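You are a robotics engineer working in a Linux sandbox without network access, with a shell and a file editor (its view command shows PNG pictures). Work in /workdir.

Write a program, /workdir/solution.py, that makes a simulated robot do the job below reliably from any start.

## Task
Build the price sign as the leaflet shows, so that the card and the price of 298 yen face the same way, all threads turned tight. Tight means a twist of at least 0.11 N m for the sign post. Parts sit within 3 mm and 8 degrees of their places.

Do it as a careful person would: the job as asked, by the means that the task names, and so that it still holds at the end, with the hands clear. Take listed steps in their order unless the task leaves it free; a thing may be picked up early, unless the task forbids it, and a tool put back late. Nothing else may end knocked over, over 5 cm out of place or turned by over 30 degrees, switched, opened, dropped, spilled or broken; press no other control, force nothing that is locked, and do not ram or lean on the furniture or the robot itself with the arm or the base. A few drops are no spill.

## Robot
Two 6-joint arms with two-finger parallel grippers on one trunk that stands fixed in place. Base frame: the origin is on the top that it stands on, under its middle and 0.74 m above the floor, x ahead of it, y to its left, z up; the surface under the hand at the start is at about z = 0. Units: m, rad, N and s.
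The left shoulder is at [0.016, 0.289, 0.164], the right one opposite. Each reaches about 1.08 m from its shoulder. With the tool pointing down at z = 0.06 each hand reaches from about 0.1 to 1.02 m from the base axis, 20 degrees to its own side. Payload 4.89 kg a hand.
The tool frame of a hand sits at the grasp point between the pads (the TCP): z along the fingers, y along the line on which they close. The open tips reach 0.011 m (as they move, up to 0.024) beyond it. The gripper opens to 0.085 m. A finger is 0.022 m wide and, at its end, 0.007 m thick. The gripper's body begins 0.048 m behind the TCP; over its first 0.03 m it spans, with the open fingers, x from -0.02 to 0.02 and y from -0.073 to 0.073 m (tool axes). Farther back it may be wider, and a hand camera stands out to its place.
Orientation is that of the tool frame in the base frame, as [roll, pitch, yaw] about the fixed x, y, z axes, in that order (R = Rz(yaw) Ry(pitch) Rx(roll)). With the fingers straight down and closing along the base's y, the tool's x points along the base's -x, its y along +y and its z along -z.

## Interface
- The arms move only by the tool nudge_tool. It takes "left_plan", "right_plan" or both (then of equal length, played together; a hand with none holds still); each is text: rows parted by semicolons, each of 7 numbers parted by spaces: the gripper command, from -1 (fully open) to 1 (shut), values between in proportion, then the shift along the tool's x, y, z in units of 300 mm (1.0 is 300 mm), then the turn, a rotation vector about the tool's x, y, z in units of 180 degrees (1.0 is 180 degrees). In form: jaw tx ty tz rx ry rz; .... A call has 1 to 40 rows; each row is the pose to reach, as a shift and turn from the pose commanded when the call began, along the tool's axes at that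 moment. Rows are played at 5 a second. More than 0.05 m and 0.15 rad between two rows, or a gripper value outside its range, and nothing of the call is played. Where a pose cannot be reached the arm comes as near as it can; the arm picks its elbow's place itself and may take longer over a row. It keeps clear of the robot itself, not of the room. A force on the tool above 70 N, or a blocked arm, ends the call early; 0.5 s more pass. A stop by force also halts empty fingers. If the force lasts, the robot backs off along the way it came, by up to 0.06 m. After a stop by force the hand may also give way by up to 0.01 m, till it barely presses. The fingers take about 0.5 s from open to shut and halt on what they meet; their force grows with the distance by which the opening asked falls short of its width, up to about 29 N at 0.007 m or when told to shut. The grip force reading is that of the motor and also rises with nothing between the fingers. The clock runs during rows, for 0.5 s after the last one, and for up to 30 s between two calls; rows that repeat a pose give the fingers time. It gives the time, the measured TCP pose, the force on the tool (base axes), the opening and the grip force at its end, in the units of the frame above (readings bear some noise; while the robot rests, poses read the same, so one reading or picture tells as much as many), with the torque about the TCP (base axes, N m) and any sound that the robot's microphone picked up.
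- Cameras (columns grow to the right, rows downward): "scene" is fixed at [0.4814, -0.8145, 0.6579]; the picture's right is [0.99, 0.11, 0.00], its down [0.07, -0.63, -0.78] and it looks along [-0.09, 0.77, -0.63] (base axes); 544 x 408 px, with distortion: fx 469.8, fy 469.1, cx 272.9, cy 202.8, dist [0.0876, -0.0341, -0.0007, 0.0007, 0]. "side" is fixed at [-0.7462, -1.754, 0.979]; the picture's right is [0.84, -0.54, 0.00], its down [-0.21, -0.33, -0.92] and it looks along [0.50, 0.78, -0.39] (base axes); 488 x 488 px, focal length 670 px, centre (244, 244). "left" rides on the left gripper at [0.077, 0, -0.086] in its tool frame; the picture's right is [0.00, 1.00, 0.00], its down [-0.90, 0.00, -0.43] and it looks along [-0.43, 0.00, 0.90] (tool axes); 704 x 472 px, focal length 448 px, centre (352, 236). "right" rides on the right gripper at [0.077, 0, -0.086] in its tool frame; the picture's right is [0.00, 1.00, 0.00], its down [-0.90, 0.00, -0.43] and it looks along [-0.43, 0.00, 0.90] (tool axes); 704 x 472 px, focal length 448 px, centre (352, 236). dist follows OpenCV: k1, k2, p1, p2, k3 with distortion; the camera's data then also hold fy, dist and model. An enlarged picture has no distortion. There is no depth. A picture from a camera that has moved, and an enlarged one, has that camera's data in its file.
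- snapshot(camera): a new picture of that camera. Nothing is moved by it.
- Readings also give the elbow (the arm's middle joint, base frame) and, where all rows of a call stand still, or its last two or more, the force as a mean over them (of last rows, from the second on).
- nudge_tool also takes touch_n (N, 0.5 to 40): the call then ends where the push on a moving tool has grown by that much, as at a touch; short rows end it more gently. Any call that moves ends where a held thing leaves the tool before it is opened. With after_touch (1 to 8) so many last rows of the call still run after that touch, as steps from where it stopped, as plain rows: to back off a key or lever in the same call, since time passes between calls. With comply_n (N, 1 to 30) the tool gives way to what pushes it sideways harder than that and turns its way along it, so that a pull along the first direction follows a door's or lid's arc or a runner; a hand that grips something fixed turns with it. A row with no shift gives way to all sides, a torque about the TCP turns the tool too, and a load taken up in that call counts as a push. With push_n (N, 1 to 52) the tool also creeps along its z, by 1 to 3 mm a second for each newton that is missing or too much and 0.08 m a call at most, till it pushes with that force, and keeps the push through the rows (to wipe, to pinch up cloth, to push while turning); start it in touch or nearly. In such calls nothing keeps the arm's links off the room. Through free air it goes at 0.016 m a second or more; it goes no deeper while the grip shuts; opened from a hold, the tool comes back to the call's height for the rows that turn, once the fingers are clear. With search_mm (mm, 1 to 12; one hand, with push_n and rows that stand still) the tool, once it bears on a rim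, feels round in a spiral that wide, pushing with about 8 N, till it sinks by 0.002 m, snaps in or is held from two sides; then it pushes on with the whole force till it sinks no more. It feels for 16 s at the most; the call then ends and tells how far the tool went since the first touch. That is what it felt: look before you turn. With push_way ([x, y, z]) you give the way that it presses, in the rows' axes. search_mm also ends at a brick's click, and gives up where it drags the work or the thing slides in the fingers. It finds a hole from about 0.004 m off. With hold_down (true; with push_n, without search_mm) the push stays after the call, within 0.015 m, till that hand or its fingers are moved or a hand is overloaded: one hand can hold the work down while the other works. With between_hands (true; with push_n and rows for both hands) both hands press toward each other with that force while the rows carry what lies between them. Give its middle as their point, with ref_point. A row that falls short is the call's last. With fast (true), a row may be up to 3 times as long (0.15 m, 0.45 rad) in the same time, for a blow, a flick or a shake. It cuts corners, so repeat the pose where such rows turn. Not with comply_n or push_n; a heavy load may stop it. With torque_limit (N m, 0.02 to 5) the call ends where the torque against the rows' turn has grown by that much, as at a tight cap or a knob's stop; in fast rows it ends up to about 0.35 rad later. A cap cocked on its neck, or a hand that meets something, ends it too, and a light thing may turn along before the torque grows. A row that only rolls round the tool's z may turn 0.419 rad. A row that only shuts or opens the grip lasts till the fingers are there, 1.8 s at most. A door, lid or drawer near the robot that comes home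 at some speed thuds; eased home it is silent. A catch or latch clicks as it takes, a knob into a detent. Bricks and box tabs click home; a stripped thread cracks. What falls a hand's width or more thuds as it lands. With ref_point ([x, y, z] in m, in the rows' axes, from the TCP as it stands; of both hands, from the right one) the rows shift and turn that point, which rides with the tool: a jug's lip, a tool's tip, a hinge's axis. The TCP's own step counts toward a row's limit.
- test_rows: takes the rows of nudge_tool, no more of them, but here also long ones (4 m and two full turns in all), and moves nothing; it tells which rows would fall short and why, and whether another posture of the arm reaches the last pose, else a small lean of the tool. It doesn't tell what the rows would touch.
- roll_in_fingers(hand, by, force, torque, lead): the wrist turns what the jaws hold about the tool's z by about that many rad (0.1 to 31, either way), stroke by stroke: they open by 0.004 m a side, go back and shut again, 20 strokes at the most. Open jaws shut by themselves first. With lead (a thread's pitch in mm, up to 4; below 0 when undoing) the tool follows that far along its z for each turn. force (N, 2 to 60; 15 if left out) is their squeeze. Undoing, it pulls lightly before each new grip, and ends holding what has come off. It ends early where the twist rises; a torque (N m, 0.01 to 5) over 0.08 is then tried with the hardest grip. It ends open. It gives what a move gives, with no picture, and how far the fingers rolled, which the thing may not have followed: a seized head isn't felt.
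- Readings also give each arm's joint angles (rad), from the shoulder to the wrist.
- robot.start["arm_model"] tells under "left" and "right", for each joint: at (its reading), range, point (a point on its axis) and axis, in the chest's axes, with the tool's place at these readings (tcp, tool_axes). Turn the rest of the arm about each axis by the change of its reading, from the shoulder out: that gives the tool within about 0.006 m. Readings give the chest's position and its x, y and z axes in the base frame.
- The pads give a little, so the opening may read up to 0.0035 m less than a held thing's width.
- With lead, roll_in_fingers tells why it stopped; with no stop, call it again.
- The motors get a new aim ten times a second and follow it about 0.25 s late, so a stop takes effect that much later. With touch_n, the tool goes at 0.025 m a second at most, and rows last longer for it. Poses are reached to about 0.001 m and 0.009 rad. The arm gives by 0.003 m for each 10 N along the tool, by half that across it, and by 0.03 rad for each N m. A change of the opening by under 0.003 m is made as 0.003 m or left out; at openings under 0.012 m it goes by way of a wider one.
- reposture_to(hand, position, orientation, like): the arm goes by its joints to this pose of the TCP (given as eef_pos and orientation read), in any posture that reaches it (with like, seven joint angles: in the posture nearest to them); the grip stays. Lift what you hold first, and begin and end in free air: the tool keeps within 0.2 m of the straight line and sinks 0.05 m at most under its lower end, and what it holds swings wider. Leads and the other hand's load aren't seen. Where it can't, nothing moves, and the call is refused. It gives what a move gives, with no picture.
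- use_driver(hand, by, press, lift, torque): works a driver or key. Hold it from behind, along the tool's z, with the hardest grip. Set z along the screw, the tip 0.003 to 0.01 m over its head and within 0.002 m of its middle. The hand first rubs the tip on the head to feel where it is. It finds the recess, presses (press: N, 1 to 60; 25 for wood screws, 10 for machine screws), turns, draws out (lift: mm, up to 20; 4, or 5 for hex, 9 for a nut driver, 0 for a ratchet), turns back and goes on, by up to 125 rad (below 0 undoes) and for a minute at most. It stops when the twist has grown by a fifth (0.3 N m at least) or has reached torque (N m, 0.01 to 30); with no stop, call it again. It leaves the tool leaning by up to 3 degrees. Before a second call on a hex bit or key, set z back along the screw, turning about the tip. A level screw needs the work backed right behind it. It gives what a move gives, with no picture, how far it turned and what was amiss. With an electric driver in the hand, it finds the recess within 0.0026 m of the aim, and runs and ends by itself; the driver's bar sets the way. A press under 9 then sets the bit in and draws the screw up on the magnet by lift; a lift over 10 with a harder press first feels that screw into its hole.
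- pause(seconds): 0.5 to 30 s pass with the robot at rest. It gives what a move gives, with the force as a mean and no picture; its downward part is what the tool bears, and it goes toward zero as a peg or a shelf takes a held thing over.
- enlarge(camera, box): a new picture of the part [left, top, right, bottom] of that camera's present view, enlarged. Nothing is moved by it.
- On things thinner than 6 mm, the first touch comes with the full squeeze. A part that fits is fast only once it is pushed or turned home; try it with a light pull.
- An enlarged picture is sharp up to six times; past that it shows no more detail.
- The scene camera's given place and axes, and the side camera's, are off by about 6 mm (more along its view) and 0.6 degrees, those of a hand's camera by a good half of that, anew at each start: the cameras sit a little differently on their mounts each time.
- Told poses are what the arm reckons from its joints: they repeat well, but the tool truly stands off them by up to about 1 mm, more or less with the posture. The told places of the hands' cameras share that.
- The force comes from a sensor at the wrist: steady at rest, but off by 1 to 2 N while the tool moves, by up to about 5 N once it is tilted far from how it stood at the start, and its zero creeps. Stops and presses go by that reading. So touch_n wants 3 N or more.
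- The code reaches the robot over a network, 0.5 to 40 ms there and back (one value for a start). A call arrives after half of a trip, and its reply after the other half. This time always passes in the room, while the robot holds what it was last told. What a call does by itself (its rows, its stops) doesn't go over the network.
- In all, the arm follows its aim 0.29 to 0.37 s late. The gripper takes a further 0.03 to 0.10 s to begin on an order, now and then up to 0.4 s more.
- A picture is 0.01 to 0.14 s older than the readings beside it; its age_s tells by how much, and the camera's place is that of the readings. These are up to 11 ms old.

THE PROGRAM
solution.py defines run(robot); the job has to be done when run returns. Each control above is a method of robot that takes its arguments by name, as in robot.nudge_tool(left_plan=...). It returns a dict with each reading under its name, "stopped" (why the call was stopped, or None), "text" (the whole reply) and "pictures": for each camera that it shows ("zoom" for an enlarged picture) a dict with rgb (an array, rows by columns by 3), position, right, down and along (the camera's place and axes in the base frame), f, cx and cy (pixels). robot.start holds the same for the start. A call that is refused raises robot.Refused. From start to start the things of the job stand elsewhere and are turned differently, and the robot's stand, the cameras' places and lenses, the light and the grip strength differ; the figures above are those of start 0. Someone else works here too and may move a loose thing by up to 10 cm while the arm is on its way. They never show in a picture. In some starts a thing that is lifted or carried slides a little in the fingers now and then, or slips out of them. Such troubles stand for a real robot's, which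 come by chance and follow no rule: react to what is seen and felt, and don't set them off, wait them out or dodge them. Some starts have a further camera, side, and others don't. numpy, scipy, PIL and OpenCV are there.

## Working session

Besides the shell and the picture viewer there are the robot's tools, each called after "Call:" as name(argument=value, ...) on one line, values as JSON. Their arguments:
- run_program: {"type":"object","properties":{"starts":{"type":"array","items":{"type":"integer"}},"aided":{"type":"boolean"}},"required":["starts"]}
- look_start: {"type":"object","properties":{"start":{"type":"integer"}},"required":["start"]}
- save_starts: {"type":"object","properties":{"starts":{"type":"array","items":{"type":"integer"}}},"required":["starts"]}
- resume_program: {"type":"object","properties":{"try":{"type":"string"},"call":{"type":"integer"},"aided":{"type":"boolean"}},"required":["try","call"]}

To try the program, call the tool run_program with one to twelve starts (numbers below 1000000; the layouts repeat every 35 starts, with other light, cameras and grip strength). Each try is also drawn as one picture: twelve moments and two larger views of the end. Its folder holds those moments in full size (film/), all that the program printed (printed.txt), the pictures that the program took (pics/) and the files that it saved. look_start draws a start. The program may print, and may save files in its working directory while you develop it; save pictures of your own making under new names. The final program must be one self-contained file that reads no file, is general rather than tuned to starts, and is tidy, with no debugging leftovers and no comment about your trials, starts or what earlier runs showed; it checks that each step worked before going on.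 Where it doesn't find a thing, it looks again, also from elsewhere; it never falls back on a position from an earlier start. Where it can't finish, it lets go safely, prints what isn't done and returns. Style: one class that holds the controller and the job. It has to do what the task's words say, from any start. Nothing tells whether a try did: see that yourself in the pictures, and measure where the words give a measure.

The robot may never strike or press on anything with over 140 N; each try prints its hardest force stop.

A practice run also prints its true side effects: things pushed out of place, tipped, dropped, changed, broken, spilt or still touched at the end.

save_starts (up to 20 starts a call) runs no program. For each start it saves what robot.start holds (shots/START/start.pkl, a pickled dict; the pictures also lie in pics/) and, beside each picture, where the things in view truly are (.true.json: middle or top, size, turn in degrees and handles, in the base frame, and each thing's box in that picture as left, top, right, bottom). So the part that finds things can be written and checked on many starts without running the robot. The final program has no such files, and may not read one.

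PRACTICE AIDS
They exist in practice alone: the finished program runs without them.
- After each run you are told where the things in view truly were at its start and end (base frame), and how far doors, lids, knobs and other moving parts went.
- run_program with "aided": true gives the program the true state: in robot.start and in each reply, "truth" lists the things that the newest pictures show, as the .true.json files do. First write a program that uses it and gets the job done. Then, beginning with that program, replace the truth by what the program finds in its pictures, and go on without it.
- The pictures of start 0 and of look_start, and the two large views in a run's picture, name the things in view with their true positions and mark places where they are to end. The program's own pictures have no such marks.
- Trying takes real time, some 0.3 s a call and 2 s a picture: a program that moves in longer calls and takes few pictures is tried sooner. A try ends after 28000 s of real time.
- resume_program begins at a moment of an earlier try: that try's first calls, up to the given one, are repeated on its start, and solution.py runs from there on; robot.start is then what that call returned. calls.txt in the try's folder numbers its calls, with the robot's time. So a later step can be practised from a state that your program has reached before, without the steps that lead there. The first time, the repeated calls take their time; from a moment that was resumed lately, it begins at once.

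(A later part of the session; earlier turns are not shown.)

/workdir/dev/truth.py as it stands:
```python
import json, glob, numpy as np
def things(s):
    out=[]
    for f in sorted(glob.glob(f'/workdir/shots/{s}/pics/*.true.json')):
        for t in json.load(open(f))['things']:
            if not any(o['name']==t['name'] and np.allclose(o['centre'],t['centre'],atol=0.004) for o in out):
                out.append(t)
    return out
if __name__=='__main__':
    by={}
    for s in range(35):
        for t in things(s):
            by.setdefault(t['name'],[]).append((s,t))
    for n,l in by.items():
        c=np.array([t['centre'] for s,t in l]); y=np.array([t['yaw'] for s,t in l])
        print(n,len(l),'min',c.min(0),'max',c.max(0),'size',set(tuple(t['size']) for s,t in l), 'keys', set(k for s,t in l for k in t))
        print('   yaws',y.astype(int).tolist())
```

```bash
cd /workdir; cat dev/p2_arm.py dev/p3_plan.py
```

```text
    # ------------------------------------------------------------------ the robot's body

    @staticmethod
    def arm_shape(hand, tool):
        """The arm with its tool at this pose: spheres for its links and the wrist's roll; None if out of reach."""
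        mirror = MIRROR[hand]
        along, across = tool[:3, 2] * mirror, tool[:3, 0] * mirror
        wrist = tool[:3, 3] * mirror - HAND_LENGTH * along
        span = np.hypot(*(wrist - ARM_BASE)[:2])
        if span < WRIST_OFFSET + 0.03:
            return None
        pan = np.arctan2(*(wrist - ARM_BASE)[1::-1]) - np.arcsin(WRIST_OFFSET / span)
        out, side = np.array([np.cos(pan), np.sin(pan), 0]), np.array([-np.sin(pan), np.cos(pan), 0])
        link = unit(np.cross(along, side))
        knuckle = wrist - WRIST_LINK * link
        u, v = (knuckle - ARM_BASE) @ out, (knuckle - ARM_BASE)[2]
        cosine = (u * u + v * v - UPPER_ARM ** 2 - FOREARM ** 2) / (2 * UPPER_ARM * FOREARM)
        if not -0.95 < cosine < 0.97 or abs(along @ side) > 0.9:
            return None
        bend = np.arccos(cosine)
        lift = np.arctan2(u, v) - np.arctan2(FOREARM * np.sin(bend), UPPER_ARM + FOREARM * cosine)
        if lift < -1.55 or abs(pan) > 2.8:
            return None
        elbow = ARM_BASE + UPPER_ARM * (np.sin(lift) * out + np.cos(lift) * UP)
        near = np.vstack([beads(ARM_BASE * [1, 1, 0.1], ARM_BASE * [1, 1, 0.2], 0.08, 1),
                          beads(ARM_BASE * [1, 1, 0.45], ARM_BASE * [1, 1, 1.12], 0.06, 4),
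                          beads(ARM_BASE + 0.04 * side, ARM_BASE + 0.158 * side, 0.06, 5),
                          beads(ARM_BASE + 0.138 * side, elbow + 0.138 * side, 0.052, 12)])
        middle = np.vstack([beads(elbow + 0.02 * side, elbow + 0.147 * side, 0.056, 4),
                            beads(elbow + 0.007 * side, knuckle - 0.127 * side, 0.04, 11)])
        far = np.vstack([beads(knuckle - 0.147 * side, knuckle, 0.042, 5),
                         beads(knuckle - 0.02 * link, wrist, 0.042, 4),
                         beads(wrist - 0.02 * along, wrist + 0.1 * along, 0.042, 4)])
        for spheres in (near, middle, far):
            spheres[:, :3] *= mirror
        roll = np.arctan2(np.cross(-link, across) @ along, -link @ across)
        return Record(near=near, middle=middle, far=far, roll=roll, pan=pan)

    @staticmethod
    def tip_reach(opening):
        """How far the finger tips stand out beyond the TCP; they swing on links."""
        sine = 0.635 - (FULL_OPENING - opening) / 2 / 0.05715
        return 0.011 + 0.05715 * (np.sqrt(1 - sine ** 2) - 0.7725)

    def hand_shape(self, tool, opening):
        """Spheres for the fingers, the gripper's body and the camera."""
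        half, tip = opening / 2, self.tip_reach(opening)
        pads = [(x, half + 0.0035, tip - depth, 0.005) for x in (-0.006, 0, 0.006) for depth in (0.005, 0.014)]
        pads += [(0, half + 0.006, tip - 0.026, 0.011)]
        links = [(0, half + 0.012, tip - 0.046, 0.015), (0, half * 0.75 + 0.025, tip - 0.062, 0.016),
                 (0, half * 0.3 + 0.04, -0.08, 0.02)]
        spheres = np.array([(x, side * y, z, r) for x, y, z, r in pads + links for side in (-1, 1)]
                           + [(0, 0, -0.068, 0.022), (0, 0, -0.095, 0.03), (0, 0, -0.13, 0.04),
                              (0.082, 0, -0.1, 0.019), (0.055, 0, -0.113, 0.014), (-0.043, 0, -0.103, 0.024)])
        spheres[:, :3] = moved(tool, spheres[:, :3])
        return spheres

    @staticmethod
    def gap_between(a, b):
        distances = np.linalg.norm(a[:, None, :3] - b[None, :, :3], axis=2)
        return (distances - a[:, None, 3] - b[None, :, 3]).min()

    def body_gap(self, hand, tool, opening, other_tool=None):
        """The room to spare between this arm and itself, the trunk and the other arm."""
        arm = self.arm_shape(hand, tool)
        if arm is None or abs(arm.roll) > 2.95:
            return -1.0
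        gripper = self.hand_shape(tool, opening)
        moving = np.vstack([arm.near[9:], arm.middle, arm.far, gripper])
        gaps = [self.gap_between(np.vstack([arm.far, gripper]), arm.near) - 0.033,
                self.gap_between(gripper[-3:], arm.middle) - 0.01,
                self.gap_between(moving, TRUNK) - 0.01]
        other_tool = self.aim[OTHER[hand]] if other_tool is None else other_tool
        other = self.arm_shape(OTHER[hand], other_tool)
        if other is not None:
            spheres = [other.near, other.middle, other.far, self.hand_shape(other_tool, FULL_OPENING)]
            gaps.append(self.gap_between(moving, np.vstack(spheres)) - 0.05)
        return min(gaps)

    # ------------------------------------------------------------------ moving

    def tool(self, hand):
        """The measured pose of the tool."""
        pose = shift(*self.reading[hand + "_eef_pos"])
        pose[:3, :3] = Rotation.from_euler("xyz", self.reading[hand + "_orientation"]).as_matrix()
        return pose

    def opening(self, hand):
        return self.reading[hand + "_grip_width"]

    def force(self, hand):
        return np.array(self.reading[hand + "_ft_force"])

    def keep_reading(self, hand, reply):
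        """Takes a reply over and keeps the commanded pose within one step of the controller from the measured one."""
        self.reading = reply
        tool, aim = self.tool(hand), self.aim[hand]
        slack = 0.0 if reply["stopped"] else 1.0
        offset = np.clip(aim[:3, 3] - tool[:3, 3], -0.0008 * slack, 0.0008 * slack)
        twist = np.clip(rotation_vector(inverse(tool) @ aim), -0.006 * slack, 0.006 * slack)
        self.aim[hand] = shift(*offset) @ tool @ turn(*twist)

    def play(self, hand, poses, **options):
        """Moves the tool through the poses, a row each, and tells why it stopped, if it did."""
        for first in range(0, len(poses), 40):
            chunk, back = poses[first:first + 40], inverse(self.aim[hand])
            rows = [[self.jaw[hand], *(back @ pose)[:3, 3] / 0.3, *rotation_vector(back @ pose) / np.pi] for pose in chunk]
            plan = "; ".join(" ".join(f"{value:.6f}" for value in row) for row in rows)
            reply = self.robot.nudge_tool(**{hand + "_plan": plan}, **options)
            self.aim[hand] = chunk[-1]
            if first + 40 >= len(poses) or reply["stopped"]:
                self.keep_reading(hand, reply)
                return reply["stopped"]

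    def set_opening(self, hand, opening):
        """Chooses the opening that the next rows ask for."""
        self.jaw[hand] = float(np.clip(1 - 2 * opening / FULL_OPENING, -1, 1))

    def move_fingers(self, hand, opening):
        self.set_opening(hand, opening)
        self.play(hand, [self.aim[hand]] * 2)

    @staticmethod
    def line(start, goal, step=0.045, spin=None, pivot=None):
        """Poses from start to goal: straight, or round the pivot; spin is the turn about the upright."""
        if spin is None:
            spin = rotation_vector(goal @ inverse(start))[2]
        rest = rotation_vector(inverse(start) @ turn(z=-spin) @ goal)
        a, b = start[:3, 3], goal[:3, 3]
        length = np.linalg.norm(b - a)
        if pivot is not None:
            from_pivot, to_pivot = complex(*(a - pivot)[:2]), complex(*(b - pivot)[:2])
            sweep = np.log(to_pivot / from_pivot)
            length = np.hypot(abs(sweep) * max(abs(from_pivot), abs(to_pivot)), b[2] - a[2])
        count = int(np.ceil(max(length / step, (abs(spin) + np.linalg.norm(rest)) / 0.135, 1)))
        shares = np.arange(1, count + 1) / count
        if count > 1:
            shares = np.r_[0.4 / count, shares[:-1], 1 - 0.4 / count, 1]
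        poses = []
        for share in shares:
            pose = turn(z=spin * share) @ start @ turn(*rest * share)
            pose[:3, 3] = a + (b - a) * share
            if pivot is not None:
                point = from_pivot * np.exp(sweep * share)
                pose[:2, 3] = pivot[:2] + [point.real, point.imag]
            poses.append(pose)
        return poses

    @staticmethod
    def at_height(pose, height):
        return shift(z=height - pose[2, 3]) @ pose

    def follow(self, hand, poses):
        """Moves through free air and settles at the last pose."""
        goal = poses[-1]
        for _ in range(3):
            stopped = self.play(hand, poses + [goal])
            miss = np.linalg.norm((self.tool(hand) - goal)[:3, 3])
            if stopped or miss > 0.03:
                break
            if miss < 0.002:
                return
            poses = self.line(self.aim[hand], goal)
        raise Trouble(f"the {hand} arm did not get there ({stopped or 'out of reach'})")

    def go(self, hand, goal, step=0.045):
        self.follow(hand, self.line(self.aim[hand], goal, step))

    # ------------------------------------------------------------------ keeping clear

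    @staticmethod
    def corners(kind):
        """Points all over the outline of a part."""
        points = []
        for *middle, a, b, c, _ in SHAPES[kind]:
            spans = [np.linspace(-half, half, 2 + int(half / 0.015)) for half in (a, b, c)]
            points += [np.add(middle, point) for point in product(*spans)]
        return np.array(points)

    @staticmethod
    def distance_to(thing, points):
        """How far each point lies outside the thing."""
        solids = SHAPES[thing.kind]
        local = np.abs(((points - thing.pose[:3, 3]) @ thing.pose[:3, :3])[:, None] - solids[:, :3])
        out = local - solids[:, 3:6]
        to_drum = np.hypot(local[..., 0], local[..., 1]) - solids[:, 3]
        out[..., :2] = np.where(solids[:, 6:] > 0, np.stack([to_drum, np.full_like(to_drum, -1)], -1), out[..., :2])
        return (np.linalg.norm(np.maximum(out, 0), axis=2) + np.minimum(out.max(2), 0)).min(1)

    def room_gap(self, spheres, but=None):
        """The least distance from the spheres to the things on the table."""
        gap = 1.0
        for thing in self.things:
            reach = np.linalg.norm(spheres[:, :3] - thing.pose[:3, 3], axis=1).min()
            if thing is not but and reach < (0.45 if thing.kind == "leaflet" else 0.25):
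                spare = 0.012 if thing.kind == "leaflet" else 0.0
                gap = min(gap, (self.distance_to(thing, spheres[:, :3]) - spheres[:, 3]).min() - spare)
        return gap

    def work_gap(self, hand, tool, opening, other_tool, but):
        """The room to spare for a hand at work on a part; below 0, the pose will not do."""
        body = self.body_gap(hand, tool, opening, other_tool)
        if body < -0.03:
            return body
        spheres = np.vstack([self.hand_shape(tool, opening), self.arm_shape(hand, tool).far])
        height = spheres[:, 2] - spheres[:, 3]
        return min(body, self.room_gap(spheres, but) - 0.003, height.min() + 0.02, height[FINGER_BEADS:].min() - 0.008)

    def travel_gaps(self, hand, tool):
        """The room around the arm and its load: to the robot, to the things, and to the table."""
        opening = max(self.opening(hand), (1 - self.jaw[hand]) / 2 * FULL_OPENING)
        body = self.body_gap(hand, tool, opening)
        if body <= -1:
            return np.full(3, -1.0)
        arm, part = self.arm_shape(hand, tool), self.held[hand]
        spheres = np.vstack([self.hand_shape(tool, opening), arm.far, arm.middle])
        if part:
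            load = np.pad(moved(tool @ part.grip, self.corners(part.kind)), ((0, 0), (0, 1)))
            other = self.arm_shape(OTHER[hand], self.aim[OTHER[hand]])
            body = min(body, self.gap_between(load, np.vstack([TRUNK, arm.near, other.near])) - 0.015)
            spheres = np.vstack([spheres, load])
        return np.array([body, self.room_gap(spheres, part), (spheres[:, 2] - spheres[:, 3]).min()])

    def way_up(self, hand, pose, height):
        """Key poses from this one to the height, outward first if the arm's own base is in the way."""
        floor = np.minimum(self.travel_gaps(hand, pose), (0, 0.015, 0)) - 0.003
        outward = unit((pose[:3, 3] - ARM_BASE * MIRROR[hand]) * [1, 1, 0])
        for distance, angle in [(0, 0), *product((0.06, 0.14), (0, 0.7, -0.7, 1.4, -1.4))]:
            aside = shift(*moved(turn(z=angle), outward * distance)) @ pose
            keys = [pose, aside, self.at_height(aside, max(height, pose[2, 3]))]
            if all((self.travel_gaps(hand, between) >= floor).all() for between in self.through(keys, 0.02)):
                return keys
        return None

    def through(self, keys, step):
        legs = [self.line(a, b, step) for a, b in zip(keys, keys[1:]) if not np.allclose(a, b, atol=1e-4)]
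        return [pose for leg in legs for pose in leg]

    def route(self, hand, start, goal):
        """Poses that rise, cross over clear of the robot and the things, and sink to the goal."""
        base, step = ARM_BASE * MIRROR[hand], 0.035 if self.held[hand] else 0.045
        spin = wrapped(heading(goal @ turn(z=np.pi / 2)) - heading(start @ turn(z=np.pi / 2)))
        for height in (0.15, 0.2, 0.25, 0.3, 0.35, 0.42):
            up, down = self.way_up(hand, start, height), self.way_up(hand, goal, height)
            if up is None or down is None:
                continue
            ends = np.minimum(self.travel_gaps(hand, up[-1]), self.travel_gaps(hand, down[-1]))
            floor = (min(ends[0], 0) - 0.003, 0.025, 0.11)
            for pivot, extra in product((None, base, base - [0.15, 0, 0]), (0, -np.sign(spin) * 2 * np.pi)):
                across = self.line(up[-1], down[-1], step, spin + extra, pivot)
                if all((self.travel_gaps(hand, pose) >= floor).all() for pose in across):
                    return self.through(up, step) + across + self.through(down[::-1], step)
        return None

    def travel(self, hand, goal):
        """Moves there on a clear route, by way of a pose ahead of the arm if there is no direct one."""
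        for stops in [[]] + [[self.park_pose(hand, bearing)] for bearing in (0.9, 0.3, -0.4)]:
            keys = [self.aim[hand], *stops, goal]
            legs = [self.route(hand, a, b) for a, b in zip(keys, keys[1:])]
            if None not in legs:
                return self.follow(hand, sum(legs, []))
        raise Trouble(f"the {hand} arm finds no way there")

    @staticmethod
    def park_pose(hand, bearing):
        place = (ARM_BASE * [1, 1, 0] + 0.42 * np.array([np.cos(bearing), np.sin(bearing), 1])) * MIRROR[hand]
        return flat(*place, bearing * MIRROR[hand][1]) @ DOWN

    def park(self, hand, bearing=PARKS[0]):
        if not np.allclose(self.aim[hand], self.park_pose(hand, bearing), atol=0.02):
            self.travel(hand, self.park_pose(hand, bearing))

    # ------------------------------------------------------------------ choosing grips

    @staticmethod
    def stand_off(grasp):
        """The pose from which a part is looked at and approached."""
        return shift(z=0.03) @ grasp @ shift(z=-0.085)

    def grasp_gap(self, hand, part, grasp, other_tool):
        gap = 1.0
        for pose in (grasp, shift(z=0.03) @ grasp, self.stand_off(grasp)):
            gap = min(gap, self.work_gap(hand, pose, GRIPS[part.kind].opening, other_tool, part))
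            if gap < -0.03:
                break
        return gap

    def placing(self, hand, part, grip, goal, turns):
        """The turn of the goal that suits a part in this grip best, and the room to spare with it."""
        other_tool, opening = self.park_pose(OTHER[hand], PARKS[0]), GRIPS[part.kind].width + 0.014

        def rating(angle):
            tool = goal @ turn(z=angle) @ inverse(grip)
            gap = min(self.work_gap(hand, shift(z=rise) @ tool, opening, other_tool, part) for rise in (0, 0.04, 0.12))
            roll = abs(self.arm_shape(hand, tool).roll) if gap > -0.03 else np.pi
            return min(gap, 0.012) - 0.001 * roll, angle, gap
        return max(map(rating, turns))[1:]

    def grasps(self, part):
        """The ways to take a part, the plainest first."""
        spec, ways = GRIPS[part.kind], []
        for hand, place, yaw, tilt in product(HANDS, spec.places, ROUND if spec.turns is ROUND else (0, np.pi), TILTS):
            in_part = shift(place, 0, spec.height) @ turn(z=yaw) @ turn(y=tilt) @ DOWN @ shift(z=-PINCH_DEPTH)
            tool = part.pose @ in_part
            arm = self.arm_shape(hand, tool) if tool[2, 2] < -0.4 and abs(tool[2, 1]) < 0.2 else None
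            if arm is not None:
                cost = np.arccos(-tool[2, 2].clip(-1, 1)) + 12 * abs(place) + 0.04 * abs(arm.roll) + 0.1 * (hand != self.busy)
                ways.append(Record(hand=hand, grip=inverse(in_part), cost=cost, centred=place == 0))
        return sorted(ways, key=lambda way: way.cost)

    def choose_grasp(self, part, goal):
        """A way to take the part: one that also mounts it if there is one, else one to set it down elsewhere."""
        best = None
        for way in self.grasps(part):
            if best is not None and way.cost > best.rating:
                break
            grasp, other = part.pose @ inverse(way.grip), OTHER[way.hand]
            gaps = [self.grasp_gap(way.hand, part, grasp, self.park_pose(other, bearing)) for bearing in PARKS]
            roomy = [self.body_gap(way.hand, self.stand_off(grasp), 0, self.park_pose(other, bearing)) for bearing in PARKS]
            choice = int(gaps[1] > gaps[0] + 0.002 or roomy[0] < min(0.05, roomy[1] - 0.002))
            way.park, way.gap = PARKS[choice], gaps[choice]
            if way.gap > -0.02:
                way.direct = way.centred and self.placing(way.hand, part, way.grip, goal, GRIPS[part.kind].turns)[1] > 0
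                way.rating = way.cost + 0.7 * (not way.direct) + 30 * max(0.008 - way.gap, 0) + 2 * (way.gap < 0)
                if best is None or way.rating < best.rating:
                    best = way
        if best is None:
            raise Trouble(f"no hand gets at the {part.name}")
        return best

    def free_spot(self, hand, part, goal):
        """Where the held part can be stood on the table so that a better grip mounts it."""
        other_tool, outline = self.park_pose(OTHER[hand], PARKS[0]), self.corners(part.kind)
        spots = [flat(x, y, 0, yaw) for x, y in product(np.arange(0.16, 0.53, 0.04), np.arange(-0.4, 0.5, 0.04))
                 for yaw in np.arange(4) * np.pi / 2]

        def spare(spot):
            return self.room_gap(np.pad(moved(spot, outline), ((0, 0), (0, 1))), part)

        def ease(spot):
            reach = np.hypot(*(spot[:2, 3] - (ARM_BASE * MIRROR[hand])[:2]))
            return abs(reach - 0.42) + 0.3 * apart(spot, self.aim[hand]) + 0.02 * abs(wrapped(heading(spot) - heading(goal)))
        upright = shift(z=GRIPS[part.kind].height) @ DOWN @ shift(z=-PINCH_DEPTH)
        for least in (0.05, 0.025):
            for spot in sorted(spots, key=ease):
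                if (spare(spot) > least and self.grasp_gap(hand, part, spot @ inverse(part.grip), other_tool) > 0.01
                        and max(self.grasp_gap(hand, part, spot @ turn(z=yaw) @ upright, other_tool) for yaw in (0, np.pi)) > 0.012):
                    return spot
        raise Trouble(f"there is no room to set the {part.name} down")
```

```bash
cd /workdir; cat dev/p5_job.py dev/x_truth.py dev/x_carry.py
```

```text
    # ------------------------------------------------------------------ taking and setting down

    def approach(self, part, goal):
        """Brings a hand just over the part and looks at it on the way; begins anew if it has been moved."""
        for _ in range(5):
            way = self.choose_grasp(part, goal)
            hand, planned = way.hand, part.pose
            self.park(OTHER[hand], way.park)
            self.busy = hand
            self.set_opening(hand, GRIPS[part.kind].opening)
            self.travel(hand, self.stand_off(part.pose @ inverse(way.grip)))
            self.look_at_part(hand, part)
            if self.alike(planned, part.pose, 0.012, 0.15):
                planned, grasp = part.pose, part.pose @ inverse(way.grip)
                self.follow(hand, self.through([self.aim[hand], self.stand_off(grasp), shift(z=0.03) @ grasp], 0.03))
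                self.look_at_part(hand, part)
                if self.alike(planned, part.pose, 0.004, 0.08):
                    return way
                self.go(hand, self.stand_off(grasp))
        raise Trouble(f"the {part.name} is never where it was seen")

    @staticmethod
    def alike(a, b, distance, angle):
        return np.linalg.norm((a - b)[:3, 3]) < distance and np.linalg.norm(rotation_vector(inverse(a) @ b)) < angle

    def take(self, part, goal):
        """Lifts the part; tells with which hand, and whether that grip can mount it."""
        way = self.approach(part, goal)
        hand, grasp = way.hand, part.pose @ inverse(way.grip)
        if self.play(hand, self.line(self.aim[hand], grasp, 0.005) + [grasp], touch_n=8):
            raise Trouble(f"the fingers met something on their way to the {part.name}")
        self.move_fingers(hand, 0)
        part.grip = inverse(self.tool(hand)) @ part.pose
        part.grip[1, 3] = 0
        self.held[hand] = part
        self.check_hold(hand)
        self.go(hand, shift(z=0.03) @ grasp, 0.012)
        self.check_hold(hand)
        return hand, way.direct

    def check_hold(self, hand):
        part = self.held[hand]
        if not -0.003 < self.opening(hand) - GRIPS[part.kind].width < 0.003:
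            raise Trouble(f"the {part.name} is not between the fingers")

    def lower(self, hand, goal, force):
        """Lowers the held part till it bears on something; tells how far above the goal it then is."""
        part = self.held[hand]
        self.play(hand, self.line(self.aim[hand], shift(z=-0.012) @ goal @ inverse(part.grip), 0.005), touch_n=force)
        return (self.tool(hand) @ part.grip)[2, 3] - goal[2, 3]

    def let_go(self, hand):
        """Opens the fingers and draws back from the part."""
        part, self.held[hand] = self.held[hand], None
        part.pose = self.tool(hand) @ part.grip
        self.move_fingers(hand, GRIPS[part.kind].width + 0.014)
        self.go(hand, self.aim[hand] @ shift(z=-0.05), 0.02)

    def set_aside(self, hand, goal):
        """Stands the held part on the table, to take it anew."""
        part = self.held[hand]
        self.look_at_load(hand)
        spot = self.free_spot(hand, part, goal)
        self.travel(hand, shift(z=0.03) @ spot @ inverse(part.grip))
        self.check_hold(hand)
        self.look_at_load(hand)
        self.go(hand, shift(z=0.008) @ spot @ inverse(part.grip), 0.02)
        self.lower(hand, spot, 4)
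        self.let_go(hand)
        part.pose = spot

    def fetch(self, part, goal):
        for _ in range(3):
            hand, direct = self.take(part, goal)
            if direct:
                return hand
            self.set_aside(hand, goal)
        raise Trouble(f"no grip on the {part.name} suits its place")

    # ------------------------------------------------------------------ mounting

    def bring(self, hand, seat, entry):
        """Carries the held part to just over its seat, by sight; gives the pose at which it is home."""
        part = self.held[hand]
        angle, _ = self.placing(hand, part, part.grip, self.sign.pose @ seat, GRIPS[part.kind].turns)
        seat = seat @ turn(z=angle)
        self.travel(hand, shift(z=entry + 0.03) @ self.sign.pose @ seat @ inverse(part.grip))
        self.check_hold(hand)
        self.park(OTHER[hand])
        self.look_at_load(hand)
        self.look_at_sign(hand)
        goal = self.sign.pose @ seat
        self.go(hand, shift(z=entry + 0.005) @ goal @ inverse(part.grip), 0.015)
        return goal

    def mount(self, part, seat, entry):
        hand = self.fetch(part, self.sign.pose @ seat)
        goal = self.bring(hand, seat, entry)
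        self.seat_part(hand, part, goal)
        part.pose, part.seat = goal, inverse(self.sign.pose) @ goal

    def seat_part(self, hand, part, goal):
        self.lower(hand, goal, 6)
        if part.kind == "post":
            self.screw(hand)
        self.let_go(hand)

    def screw(self, hand):
        for _ in range(4):
            reply = self.robot.roll_in_fingers(hand=hand, by=12.0, force=20, torque=0.09, lead=1.25)
            self.keep_reading(hand, reply)
            self.aim[hand] = self.tool(hand)
            self.set_opening(hand, self.opening(hand))
            if reply["stopped"]:
                return

    def steps(self):
        yield from (("post", shift(x, 0, 0.01), 0.011) for x in STUDS)
        yield "black rail", shift(z=0.05), 0.111
        yield from ((f"tile {mark}", shift((i - 1.5) * 0.042, 0, 0.058), 0.014) for i, mark in enumerate(("2", "9", "8", "yen")))
        yield from (("tube", shift(x, 0, 0.072), 0.089) for x in STUDS)
        yield "red rail", shift(z=0.124), 0.037
        yield from (("cap", shift(x, 0, 0.146), 0.015) for x in STUDS)
        yield "card", shift(z=0.132), 0.014
        yield "flag", shift(z=0.208), 0.014

    def build(self):
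        self.survey()
        for name, seat, entry in self.steps():
            loose = [thing for thing in self.things if thing.name == name and thing.seat is None]
            if loose:
                self.mount(loose[0], seat, entry)
        for hand in HANDS:
            self.park(hand)


import pickle, traceback
NAMES = {'sign foot': 'foot', 'sign post': 'post', 'black price rail': 'black rail', 'red card rail': 'red rail', 'two tile': 'tile 2', 'nine tile': 'tile 9', 'eight tile': 'tile 8', 'five tile': 'tile 5',
         'yen tile': 'tile yen', 'spacer tube': 'tube', 'red end cap': 'cap', 'croquette card': 'card', 'orange offer flag': 'flag', 'peg block': 'peg block', 'tile rack': 'tile rack', 'card rack': 'card rack', 'price sign leaflet': 'leaflet'}
def true_thing(t):
    name = NAMES.get(t['name'])
    if name is None: return None
    pose = flat(*t['centre'][:2], t['foot_top_z'][0], np.radians(t['yaw']))
    if name == 'leaflet': pose = pose @ shift(y=-0.0965)
    return Record(name=name, kind='tile' if name.startswith('tile ') and name != 'tile rack' else name, pose=pose, seat=None, grip=None, tilt=t['tilt'])

class Aided(SignBuilder):
    def __init__(self, robot):
        super().__init__(robot); self.n = 0; self.logf = open('log.txt', 'w'); self.ncall = 0
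    def log(self, *a):
        print('%.0f' % self.reading['clock'], *a, file=self.logf, flush=True)
    def camera(self, h):
        c, s = np.cos(CAMERA_TILT), np.sin(CAMERA_TILT); m = shift(*CAMERA_PLACE); m[:3, :3] = np.array([[0, 1, 0], [-c, 0, -s], [-s, 0, c]]).T
        return self.tool(h) @ m
    def pic(self, h, tag, point=None, zoom=3, box=None):
        if point is not None:
            y = moved(inverse(self.camera(h)), point); u = y[:2] / y[2] * 448.2 + [352, 236]
            half = np.array([352, 236]) / zoom; u = np.clip(u, half, [704, 472] - half); box = [*(u - half), *(u + half)]
        r = self.robot.snapshot(camera=h) if box is None else self.robot.enlarge(camera=h, box=[int(round(v)) for v in box])
        p = dict(r['pictures'][h if box is None else 'zoom'])
        name = 'v%03d_%s' % (self.n, tag.replace(' ', '')); self.n += 1
        cv2.imwrite(name + '.png', p.pop('rgb')[:, :, ::-1])
        if h in HANDS: p.update(hand=h, tool=self.tool(h), opening=self.opening(h), aims=dict(self.aim), things=[dict(vars(t)) for t in self.things], held=self.held[h] and dict(vars(self.held[h])))
        self.last_truth = p['truth'] = r.get('truth'); pickle.dump(p, open(name + '.pkl', 'wb'))
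        return [t for t in map(true_thing, r.get('truth', [])) if t]
    def view_pose(self, x, y, z, yaw=0.0, pitch=-CAMERA_TILT):
        T = flat(0, 0, 0, yaw) @ turn(y=-pitch) @ DOWN
        return shift(*(np.array([x, y, z]) - T[:3, :3] @ CAMERA_PLACE)) @ T
    def merge(self, seen):
        for t in seen:
            if not any(o.name == t.name and apart(o.pose, t.pose) < 0.01 for o in self.things): self.things.append(t)
    def survey(self):
        for h in HANDS: self.go(h, self.at_height(self.aim[h], 0.40))
        self.park('left'); seen = [t for t in map(true_thing, self.robot.start['truth']) if t]
        for h in ('right', 'left'):
            for i, (x, y, yaw) in enumerate([(0.24, -0.02, 0.4), (0.42, -0.05, 0), (0.40, -0.40, 0), (0.27, -0.34, 0)]):
                self.travel(h, self.view_pose(x, y * MIRROR[h][1], 0.52, yaw * MIRROR[h][1]))
                seen += self.pic(h, 'survey')
                if i == 0:
                    self.pic(h, 'fingA', box=[0, 295, 264, 472]); self.pic(h, 'fingB', box=[440, 295, 704, 472])
            self.park(h)
        self.merge(seen); self.sign = [t for t in self.things if t.name == 'foot'][0]
        tiles = {t.name: t for t in self.things if t.kind == 'tile'}
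        if 'tile 5' not in tiles: self.things.append(Record(name='tile 5', kind='tile', pose=tiles['tile 8'].pose @ shift(-0.05), seat=None))
        self.log('things', [(t.name, t.pose[:2, 3].round(3).tolist(), round(np.degrees(heading(t.pose)))) for t in self.things])
    def nearest(self, seen, name, pose):
        seen = [t for t in seen if t.name == name and not (pose[2, 3] < 0.03 and name in ('post', 'tube', 'cap') and any(o.seat is not None and o.name == name and apart(o.pose, t.pose) < 0.01 for o in self.things))]
        return min(seen, key=lambda t: apart(t.pose, pose), default=None)
    def look_at_part(self, h, part):
        seen = self.pic(h, part.name + '_look')
        t = self.nearest(seen, part.name, part.pose)
        if t is None or apart(t.pose, part.pose) > 0.12: self.log('NOT SEEN', part.name); return
        if apart(t.pose, part.pose) > 0.003 or t.tilt > 3:
            self.log('MOVED', part.name, part.pose[:3, 3].round(3), '->', t.pose[:3, 3].round(3), round(np.degrees(wrapped(heading(t.pose) - heading(part.pose)))), 'tilt', t.tilt)
        part.pose = t.pose if GRIPS[part.kind].turns is not ROUND else flat(*t.pose[:3, 3], heading(part.pose))
    def look_at_load(self, h):
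        part = self.held[h]; pose = self.tool(h) @ part.grip
        self.seen = self.pic(h, part.name + '_held') + self.pic(h, part.name + '_heldz', box=[176, 160, 528, 396])
        t = self.nearest(self.seen, part.name, pose)
        if t:
            d = inverse(pose)[:3, :3] @ (t.pose[:3, 3] - pose[:3, 3]) * 1000
            self.log('  held', part.name, 'off mm', d.round(1), 'tilt', t.tilt, 'SLID' if np.abs(d).max() > 2.5 or t.tilt > 2 else '')
    def look_at_sign(self, h):
        t = self.nearest(self.seen, 'foot', self.sign.pose)
        if t and (apart(t.pose, self.sign.pose) > 0.0015 or abs(wrapped(heading(t.pose) - heading(self.sign.pose))) > 0.02):
            self.log('FOOT MOVED', self.sign.pose[:2, 3], t.pose[:2, 3], np.degrees(heading(t.pose))); self.sign.pose = t.pose
    def choose_grasp(self, part, goal):
        way = super().choose_grasp(part, goal)
        self.log('grasp', part.name, way.hand, 'tilt %.0f' % np.degrees(np.arccos(-way.grip[2, 2].clip(-1, 1))), 'x %.3f' % inverse(way.grip)[0, 3], 'gap %.3f' % way.gap, 'park', way.park, 'direct' if way.direct else 'ASIDE')
        return way
    def play(self, hand, poses, **options):
        stopped = super().play(hand, poses, **options)
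        if stopped and 'as much as was asked' not in stopped: self.log('  STOP', stopped)
        return stopped
    def check_hold(self, h):
        self.log('  hold', self.opening(h), self.reading[h + '_grip_force']); super().check_hold(h)
    def lower(self, h, goal, force):
        left = super().lower(h, goal, force)
        self.log('  lowered', self.held[h].name, force, 'left mm %.1f' % (left * 1000), 'F', self.force(h), bool(self.reading['stopped']), {k: v for k, v in self.reading.items() if 'sound' in k or 'heard' in k})
        return left
    def seat_part(self, h, part, goal):
        self.pic(h, part.name + '_above')
        left = self.lower(h, goal, 6)
        if part.kind == 'post': self.screw(h); self.log('  screwed', self.reading['stopped'])
        else: self.lower(h, goal, 15)
        self.pic(h, part.name + '_in'); self.let_go(h)
        seen = self.pic(h, part.name + '_after'); t = self.nearest(seen, part.name, goal)
        if t: self.log('  SEATED', part.name, 'in sign', (inverse(self.sign.pose) @ t.pose)[:3, 3].round(4), 'yaw', round(np.degrees(wrapped(heading(t.pose) - heading(self.sign.pose)))), 'tilt', t.tilt)

def run(robot):
    b = Aided(robot)
    try: b.build()
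    except Exception:
        b.log(traceback.format_exc().splitlines()[-1], [l.split(', in ')[-1] for l in traceback.format_exc().splitlines() if ', in ' in l])
        robot.pause(seconds=2); b.pic(b.busy, 'fail'); b.pic('scene', 'fail')
class Carry(Aided):
    def truth_of(self, h, part, tag, near):
        self.pic(h, part.name + '_' + tag); T = self.last_truth
        ts = [t for t in T if NAMES.get(t['name']) == part.name]
        if not ts:
            self.pic('scene', 'scene'); ts = [t for t in self.last_truth if NAMES.get(t['name']) == part.name]
        return min(ts, key=lambda t: np.linalg.norm(t['centre'] - near), default=None)
    def report(self, h, part, tag):
        mid = moved(self.tool(h) @ part.grip, [0, 0, self.corners(part.kind)[:, 2].max() / 2]); t = self.truth_of(h, part, tag, mid)
        if t is None: self.log('  ', tag, 'unseen'); return False
        d = (self.tool(h) @ part.grip)[:3, :3].T @ (t['centre'] - mid) * 1000; d0 = (self.tool(h)[:3, :3].T @ (t['centre'] - mid) * 1000)
        bad = np.abs(d).max() > 2.2 or t['tilt'] > 2
        if bad: self.log('  SLID', part.name, tag, 'toolframe mm', d0.round(0), 'tilt', t['tilt'], 'w', self.opening(h))
        return np.abs(d).max() > 5 or t['tilt'] > 4
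    def build(self):
        self.survey()
        for name, seat, entry in self.steps():
            part = [thing for thing in self.things if thing.name == name and not hasattr(thing, 'done')]
            if not part: continue
            part = part[0]; part.done = True
            for attempt in range(2):
                try:
                    stage = 'take'; h, direct = self.take(part, self.sign.pose @ seat); home = part.pose; stage = 'lifted'
                    bad = self.report(h, part, 'held'); back = self.aim[h]; stage = 'carry'
                    self.travel(h, flat(0.33, 0.03, 0.36 if name == 'post' else 0.3, 0.7 * MIRROR[h][1]) @ DOWN @ inverse(part.grip @ DOWN)[:, :] @ DOWN @ DOWN if False else shift(0.33 - back[0, 3], 0.03 - back[1, 3], 0.33 - back[2, 3]) @ back)
                    bad = self.report(h, part, 'held'); stage = 'return'
                    if not bad:
                        self.travel(h, back); bad = self.report(h, part, 'held'); stage = 'put'
                    if bad:
                        self.travel(h, shift(0.52 - self.aim[h][0, 3], 0.52 * (h == 'left') - 0.5 * (h == 'right') - self.aim[h][1, 3], 0.2 - self.aim[h][2, 3]) @ self.aim[h])
                        self.play(h, self.line(self.aim[h], self.at_height(self.aim[h], 0.03), 0.005), touch_n=4); self.let_go(h); self.things.remove(part); break
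                    self.lower(h, home, 6); self.let_go(h); part.pose = home
                    break
                except Trouble as e:
                    h = self.busy; self.robot.pause(seconds=1.5); t = self.truth_of(h, part, 'lost', part.pose[:3, 3]); self.held[h] = None
                    self.log('  TROUBLE', name, stage, str(e)[:95], 'tool', self.tool(h)[:3, 3].round(3), 'was', part.pose[:3, 3].round(3), 'now', t and (t['centre'], t['tilt']))
                    self.set_opening(h, GRIPS[part.kind].opening); self.go(h, shift(z=0.03) @ self.aim[h] @ shift(z=-0.06))
                    if t is None or t['tilt'] > 5: break
                    part.pose = true_thing(t).pose
def run(robot):
    b = Carry(robot)
    try: b.build()
    except Exception: b.log('FAIL', traceback.format_exc().splitlines()[-1], [l.split(', in ')[-1] for l in traceback.format_exc().splitlines() if ', in ' in l])
```

```bash
cd /workdir; ls runs/013_start2 | head -150 | tr '\n' ' '; echo; ls runs/016_start4 | tr '\n' ' '; cat dev/fing.py; cat dev/mont.py; cat dev/dry.py; ls shots | wc -l
```

```text
calls.txt film film.png log.txt pics printed.txt solution.py v000_survey.pkl v000_survey.png v001_fingA.pkl v001_fingA.png v002_fingB.pkl v002_fingB.png v003_survey.pkl v003_survey.png v004_survey.pkl v004_survey.png v005_survey.pkl v005_survey.png v006_survey.pkl v006_survey.png v007_fingA.pkl v007_fingA.png v008_fingB.pkl v008_fingB.png v009_survey.pkl v009_survey.png v010_survey.pkl v010_survey.png v011_survey.pkl v011_survey.png v012_post_look.pkl v012_post_look.png v013_post_look.pkl v013_post_look.png v014_post_held.pkl v014_post_held.png v015_post_heldz.pkl v015_post_heldz.png v016_post_above.pkl v016_post_above.png v017_post_in.pkl v017_post_in.png v018_post_after.pkl v018_post_after.png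 v019_post_look.pkl v019_post_look.png v020_post_look.pkl v020_post_look.png v021_post_held.pkl v021_post_held.png v022_post_heldz.pkl v022_post_heldz.png v023_post_above.pkl v023_post_above.png v024_post_in.pkl v024_post_in.png v025_post_after.pkl v025_post_after.png v026_blackrail_look.pkl v026_blackrail_look.png v027_blackrail_look.pkl v027_blackrail_look.png v028_blackrail_held.pkl v028_blackrail_held.png v029_blackrail_heldz.pkl v029_blackrail_heldz.png v030_blackrail_above.pkl v030_blackrail_above.png v031_blackrail_in.pkl v031_blackrail_in.png v032_blackrail_after.pkl v032_blackrail_after.png v033_tile2_look.pkl v033_tile2_look.png v034_tile2_look.pkl v034_tile2_look.png v035_tile2_held.pkl v035_tile2_held.png v036_tile2_heldz.pkl v036_tile2_heldz.png v037_tile2_above.pkl v037_tile2_above.png v038_tile2_in.pkl v038_tile2_in.png v039_tile2_after.pkl v039_tile2_after.png v040_tile9_look.pkl v040_tile9_look.png v041_tile9_look.pkl v041_tile9_look.png v042_tile9_held.pkl v042_tile9_held.png v043_tile9_heldz.pkl v043_tile9_heldz.png v044_tile9_above.pkl v044_tile9_above.png v045_tile9_in.pkl v045_tile9_in.png v046_tile9_after.pkl v046_tile9_after.png v047_tile8_look.pkl v047_tile8_look.png v048_tile8_look.pkl v048_tile8_look.png v049_tile8_held.pkl v049_tile8_held.png v050_tile8_heldz.pkl v050_tile8_heldz.png v051_tile8_above.pkl v051_tile8_above.png v052_tile8_in.pkl v052_tile8_in.png v053_tile8_after.pkl v053_tile8_after.png v054_tileyen_look.pkl v054_tileyen_look.png v055_tileyen_look.pkl v055_tileyen_look.png v056_tileyen_held.pkl v056_tileyen_held.png v057_tileyen_heldz.pkl v057_tileyen_heldz.png v058_tileyen_above.pkl v058_tileyen_above.png v059_tileyen_in.pkl v059_tileyen_in.png v060_tileyen_after.pkl v060_tileyen_after.png v061_tube_look.pkl v061_tube_look.png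 v062_tube_look.pkl v062_tube_look.png v063_tube_held.pkl v063_tube_held.png v064_tube_heldz.pkl v064_tube_heldz.png v065_tube_above.pkl v065_tube_above.png v066_tube_in.pkl v066_tube_in.png v067_tube_after.pkl v067_tube_after.png v068_tube_look.pkl v068_tube_look.png v069_tube_look.pkl v069_tube_look.png v070_tube_held.pkl v070_tube_held.png v071_tube_heldz.pkl 
calls.txt film film.png log.txt pics printed.txt solution.py v000_survey.pkl v000_survey.png v001_fingA.pkl v001_fingA.png v002_fingB.pkl v002_fingB.png v003_survey.pkl v003_survey.png v004_survey.pkl v004_survey.png v005_survey.pkl v005_survey.png v006_survey.pkl v006_survey.png v007_fingA.pkl v007_fingA.png v008_fingB.pkl v008_fingB.png v009_survey.pkl v009_survey.png v010_survey.pkl v010_survey.png v011_survey.pkl v011_survey.png v012_post_look.pkl v012_post_look.png v013_post_look.pkl v013_post_look.png v014_post_held.pkl v014_post_held.png v015_post_held.pkl v015_post_held.png v016_post_held.pkl v016_post_held.png v017_post_look.pkl v017_post_look.png v018_post_look.pkl v018_post_look.png v019_post_held.pkl v019_post_held.png v020_post_held.pkl v020_post_held.png v021_post_held.pkl v021_post_held.png v022_blackrail_look.pkl v022_blackrail_look.png v023_blackrail_look.pkl v023_blackrail_look.png v024_blackrail_held.pkl v024_blackrail_held.png v025_blackrail_held.pkl v025_blackrail_held.png v026_blackrail_held.pkl v026_blackrail_held.png v027_tile2_look.pkl v027_tile2_look.png v028_tile2_look.pkl v028_tile2_look.png v029_tile2_held.pkl v029_tile2_held.png v030_tile2_held.pkl v030_tile2_held.png v031_tile9_look.pkl v031_tile9_look.png v032_tile9_look.pkl v032_tile9_look.png v033_tile9_held.pkl v033_tile9_held.png v034_tile9_held.pkl v034_tile9_held.png v035_tile9_held.pkl v035_tile9_held.png v036_tile8_look.pkl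 v036_tile8_look.png v037_tile8_look.pkl v037_tile8_look.png v038_tile8_held.pkl v038_tile8_held.png v039_tile8_held.pkl v039_tile8_held.png v040_tile8_held.pkl v040_tile8_held.png v041_tileyen_look.pkl v041_tileyen_look.png v042_tileyen_look.pkl v042_tileyen_look.png v043_tileyen_held.pkl v043_tileyen_held.png v044_tileyen_held.pkl v044_tileyen_held.png v045_tileyen_held.pkl v045_tileyen_held.png v046_tube_look.pkl v046_tube_look.png v047_tube_look.pkl v047_tube_look.png v048_tube_held.pkl v048_tube_held.png v049_tube_held.pkl v049_tube_held.png v050_tube_held.pkl v050_tube_held.png v051_tube_look.pkl v051_tube_look.png v052_tube_look.pkl v052_tube_look.png v053_tube_held.pkl v053_tube_held.png v054_tube_held.pkl v054_tube_held.png v055_tube_held.pkl v055_tube_held.png v056_redrail_look.pkl v056_redrail_look.png v057_redrail_look.pkl v057_redrail_look.png v058_redrail_held.pkl v058_redrail_held.png v059_redrail_held.pkl v059_redrail_held.png v060_redrail_held.pkl v060_redrail_held.png v061_cap_look.pkl v061_cap_look.png v062_cap_look.pkl v062_cap_look.png v063_cap_held.pkl v063_cap_held.png v064_cap_held.pkl v064_cap_held.png v065_cap_held.pkl v065_cap_held.png v066_cap_look.pkl v066_cap_look.png v067_cap_look.pkl v067_cap_look.png v068_cap_look.pkl v068_cap_look.png v069_cap_look.pkl v069_cap_look.png v070_cap_held.pkl v070_cap_held.png v071_cap_held.pkl v071_cap_held.png v072_cap_held.pkl v072_cap_held.png v073_card_look.pkl v073_card_look.png v074_card_look.pkl v074_card_look.png v075_card_held.pkl v075_card_held.png v076_card_held.pkl v076_card_held.png v077_card_held.pkl v077_card_held.png v078_flag_look.pkl v078_flag_look.png v079_flag_look.pkl v079_flag_look.png v080_flag_held.pkl v080_flag_held.png v081_flag_held.pkl v081_flag_held.png v082_flag_held.pkl v082_flag_held.png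 import numpy as np, pickle, cv2, sys
from scipy.spatial.transform import Rotation as Rot
from scipy.optimize import least_squares
from scipy.ndimage import map_coordinates, gaussian_filter1d
sys.path.insert(0,'/workdir/dev'); from ba import camR
np.set_printoptions(precision=2,suppress=True,linewidth=200)
rel={'left':[],'right':[]}
for s in range(35):
    st=pickle.load(open(f'/workdir/shots/{s}/start.pkl','rb'))
    for h in rel:
        p=st['pictures'][h]; R=Rot.from_euler('xyz',st[h+'_orientation']).as_matrix()
        rel[h].append(np.r_[R.T@(p['position']-np.array(st[h+'_eef_pos']))*1000,Rot.from_matrix(R.T@camR(p)).as_rotvec()*1000, st[h+'_grip_width']*1000])
for h in rel: print(h,np.mean(rel[h],0),np.std(rel[h],0))
an=np.arcsin(0.4292)
R0=np.array([[0,1,0],[-np.cos(an),0,-np.sin(an)],[-np.sin(an),0,np.cos(an)]]).T; t0=np.array([77,0,-86.])
print(Rot.from_matrix(R0).as_rotvec()*1000)
def segs(g,s,a=42.6):
    zt,rho,t,L,hw,sp=g
    c=np.array([hw-rho,zt-rho]); d=c-t0[[0,2]]; n=np.array([d[1],-d[0]])/np.linalg.norm(d); e=c+rho*n
    S=[((e[0],s*(a+1.2),e[1]),(e[0],s*(a+5.5),e[1])),
       ((-6,s*a,zt),(6,s*a,zt)),
       ((-hw,s*a,zt-6),(-hw,s*a,zt-34)),
       ((hw,s*(a+t),zt-5),(hw,s*(a+t),zt-11)),
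       ((hw,s*(a+t),zt-15),(hw,s*(a+t),zt-35)),
       ((hw,s*(a+2.5),zt-L),(hw,s*(a+6),zt-L))]
    S=np.array(S,float); S[...,1]+=s*sp*(S[...,2]-zt)/1000
    return S
def pr(p,X,x):
    R=R0@Rot.from_rotvec(x[3:]/1000).as_matrix(); Y=(X-t0-R0@x[:3])@R
    return Y[...,:2]/Y[...,2:]*p['f']+[p['cx']-0.5,p['cy']-0.5]
def meas(p,S,x,w):
    g=cv2.GaussianBlur(cv2.cvtColor(p['rgb'],cv2.COLOR_RGB2GRAY).astype(np.float32),(0,0),0.7); out=[]
    for k,(A,B) in enumerate(pr(p,S,x)):
        d=(B-A)/np.linalg.norm(B-A); n=np.array([-d[1],d[0]]); o=np.arange(-w,w+.01,0.25)
        for u in np.linspace(0,1,12):
            P=A+(B-A)*u
            if not(5<P[0]<699 and 5<P[1]<467): continue
            pts=P+o[:,None,None]*n+np.arange(-1,2)[None,:,None]*d
            v=map_coordinates(g,[pts[...,1],pts[...,0]],order=1,mode='nearest').mean(1); gr=np.abs(gaussian_filter1d(v,3,order=1))
            i=np.argmax(gr[1:-1])+1; off=o[i]+0.25*0.5*(gr[i-1]-gr[i+1])/(gr[i-1]-2*gr[i]+gr[i+1]-1e-9)
            out.append((k,*(P+off*n)))
    return np.array(out)
def resid(p,S,x,m):
    U=pr(p,S,x)[m[:,0].astype(int)]; d=U[:,1]-U[:,0]; d/=np.linalg.norm(d,axis=1)[:,None]; e=m[:,1:]-U[:,0]
    return d[:,0]*e[:,1]-d[:,1]*e[:,0]
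if __name__=='__main__':
    ba=pickle.load(open('/workdir/dev/ba.pkl','rb')); keys=list(ba)[1:5]
    pics=[[pickle.load(open(f'/workdir/runs/006_start{s}/f{h}2_{c}.pkl','rb')) for c in 'ab'] for s,h in keys]
    X=[]
    for k in keys:
        x,rl=ba[k]; rl=np.mean(rel[k[1]],0); rl[3:]/=1000; Rt=Rot.from_rotvec(rl[3:6]).as_matrix()
        X.append(np.r_[R0.T@(rl[:3]+Rt@x[:3]-t0),Rot.from_matrix(R0.T@Rt@Rot.from_rotvec(x[3:6]/1000).as_matrix()).as_rotvec()*1000])
    XB=np.array(X); z=np.r_[11,4,7.5,37.5,11,0,XB.ravel()]
    for w in (14,8,4,3):
        M=[[meas(p,segs(z[:6],s),z[6+6*i:12+6*i],w) for p,s in zip(pp,(-1,1))] for i,pp in enumerate(pics)]
        f=lambda z:np.concatenate([resid(p,segs(z[:6],s),z[6+6*i:12+6*i],m)/0.2 for i,pp in enumerate(pics) for p,s,m in zip(pp,(-1,1),M[i])]+[((z[6:].reshape(-1,6)-XB)/[.3,.3,2,.4,.4,2]).ravel()])
        r=least_squares(f,z,loss='soft_l1'); z=r.x
        print(w,z[:6],np.median(np.abs(r.fun))*0.2)
    for i,k in enumerate(keys):
        x=z[6+6*i:12+6*i]
        r=least_squares(lambda x:np.concatenate([resid(p,segs(z[:6],s),x,m)/0.2 for p,s,m in zip(pics[i],(-1,1),M[i])]),x,loss='soft_l1')
        print(k,'BA',XB[i],'fingers',r.x,'diff',r.x-XB[i],'sd',np.sqrt(np.diag(np.linalg.inv(r.jac.T@r.jac))))
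        for p,s,m in zip(pics[i],(-1,1),M[i]):
            e=resid(p,segs(z[:6],s),r.x,m); print('      ',np.array([np.median(e[m[:,0]==j]) for j in range(6)]))
    ims=[]
    for i in (0,3):
        for p,s,m in zip(pics[i],(-1,1),M[i]):
            im=p['rgb'][:,:,::-1].copy()
            for q in m: cv2.circle(im,(int(round(q[1])),int(round(q[2]))),1,(0,0,255),-1)
            ims.append(im)
    from mont import montage; montage('/workdir/dev/m1.png',ims,2)
import sys, cv2, numpy as np
def montage(out, files, cols=2, size=None, label=True):
    ims=[]
    for f in files:
        im=cv2.imread(f) if isinstance(f,str) else f.copy()
        if size is None: size=(im.shape[1],im.shape[0])
        im=cv2.resize(im,size,interpolation=cv2.INTER_AREA if im.shape[1]>size[0] else cv2.INTER_CUBIC)
        if label and isinstance(f,str): cv2.putText(im,f.split('/')[-1][:-4],(4,16),0,0.55,(255,0,255),1)
        ims.append(im)
    while len(ims)%cols: ims.append(np.zeros_like(ims[0]))
    cv2.imwrite(out,np.vstack([np.hstack(ims[i:i+cols]) for i in range(0,len(ims),cols)]))
if __name__=='__main__':
    a=sys.argv[1:]
    size=None
    if 'x' in a[2] and a[2][0].isdigit(): size=tuple(int(v) for v in a.pop(2).split('x'))
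    montage(a[0],a[2:],int(a[1]),size)
"""Kinematic dry run of the planner on the saved layouts."""
import sys,time,pickle,os; sys.path.insert(0,'/workdir'); sys.path.insert(0,'/workdir/dev')
from solution import *
from truth import things
FOOT=pickle.load(open('/workdir/dev/foot.pkl','rb')) if os.path.exists('/workdir/dev/foot.pkl') else {}
class Dry(SignBuilder):
    def __init__(s,st):
        s.st=st; start=pickle.load(open(f'/workdir/shots/{st}/start.pkl','rb')); s.reading=start
        s.aim={h:SignBuilder.tool(s,h) for h in HANDS}; s.jaw=dict.fromkeys(HANDS,-1.0); s.held=dict.fromkeys(HANDS); s.busy='right'; s.things=[]; s.t=0; s.notes=[]
    def tool(s,h): return s.aim[h]
    def opening(s,h): return GRIPS[s.held[h].kind].width if s.held[h] else (1-s.jaw[h])/2*FULL_OPENING
    def play(s,h,poses,**o):
        s.t+=len(poses)*0.2+0.6; s.aim[h]=poses[-1]
    def lower(s,h,goal,f): s.aim[h]=goal@inverse(s.held[h].grip); s.t+=3; return 0
    def screw(s,h): s.t+=80
    def look_at_part(s,*a): pass
    look_at_load=look_at_sign=look_at_part
    def survey(s):
        for h in HANDS: s.aim[h]=s.park_pose(h,-0.9)
        s.things=[t for t in map(true_thing,things(s.st)) if t and t.name!='foot']
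        T={t.name:t for t in s.things}
        s.sign=Record(name='foot',kind='foot',pose=FOOT.get(s.st,flat(0.33,0.03,0,-np.pi/2)),seat=None); s.things.append(s.sign)
        s.things+= [Record(name='tile 5',kind='tile',pose=T['tile 8'].pose@shift(-0.05),seat=None),Record(name='tile rack',kind='tile rack',pose=T['tile 8'].pose@shift(z=-0.006),seat=None)]
    def choose_grasp(s,part,goal):
        w=super().choose_grasp(part,goal); tl=np.degrees(np.arccos(-w.grip[2,2].clip(-1,1)))
        if tl>1 or not w.direct or w.gap<0.003: s.notes.append('%s:%s%.0f%s%s'%(part.name,w.hand[0],tl,'' if w.direct else ' ASIDE',' gap %.3f'%w.gap if w.gap<0.003 else ''))
        return w
for st in map(int,sys.argv[1:]):
    d=Dry(st); t0=time.time()
    try: d.build(); r='ok'
    except Trouble as e: r='FAIL '+str(e)
    print(st,r,'%.0fs cpu %.0f'%(d.t,time.time()-t0),'; '.join(d.notes),flush=True)
35
```

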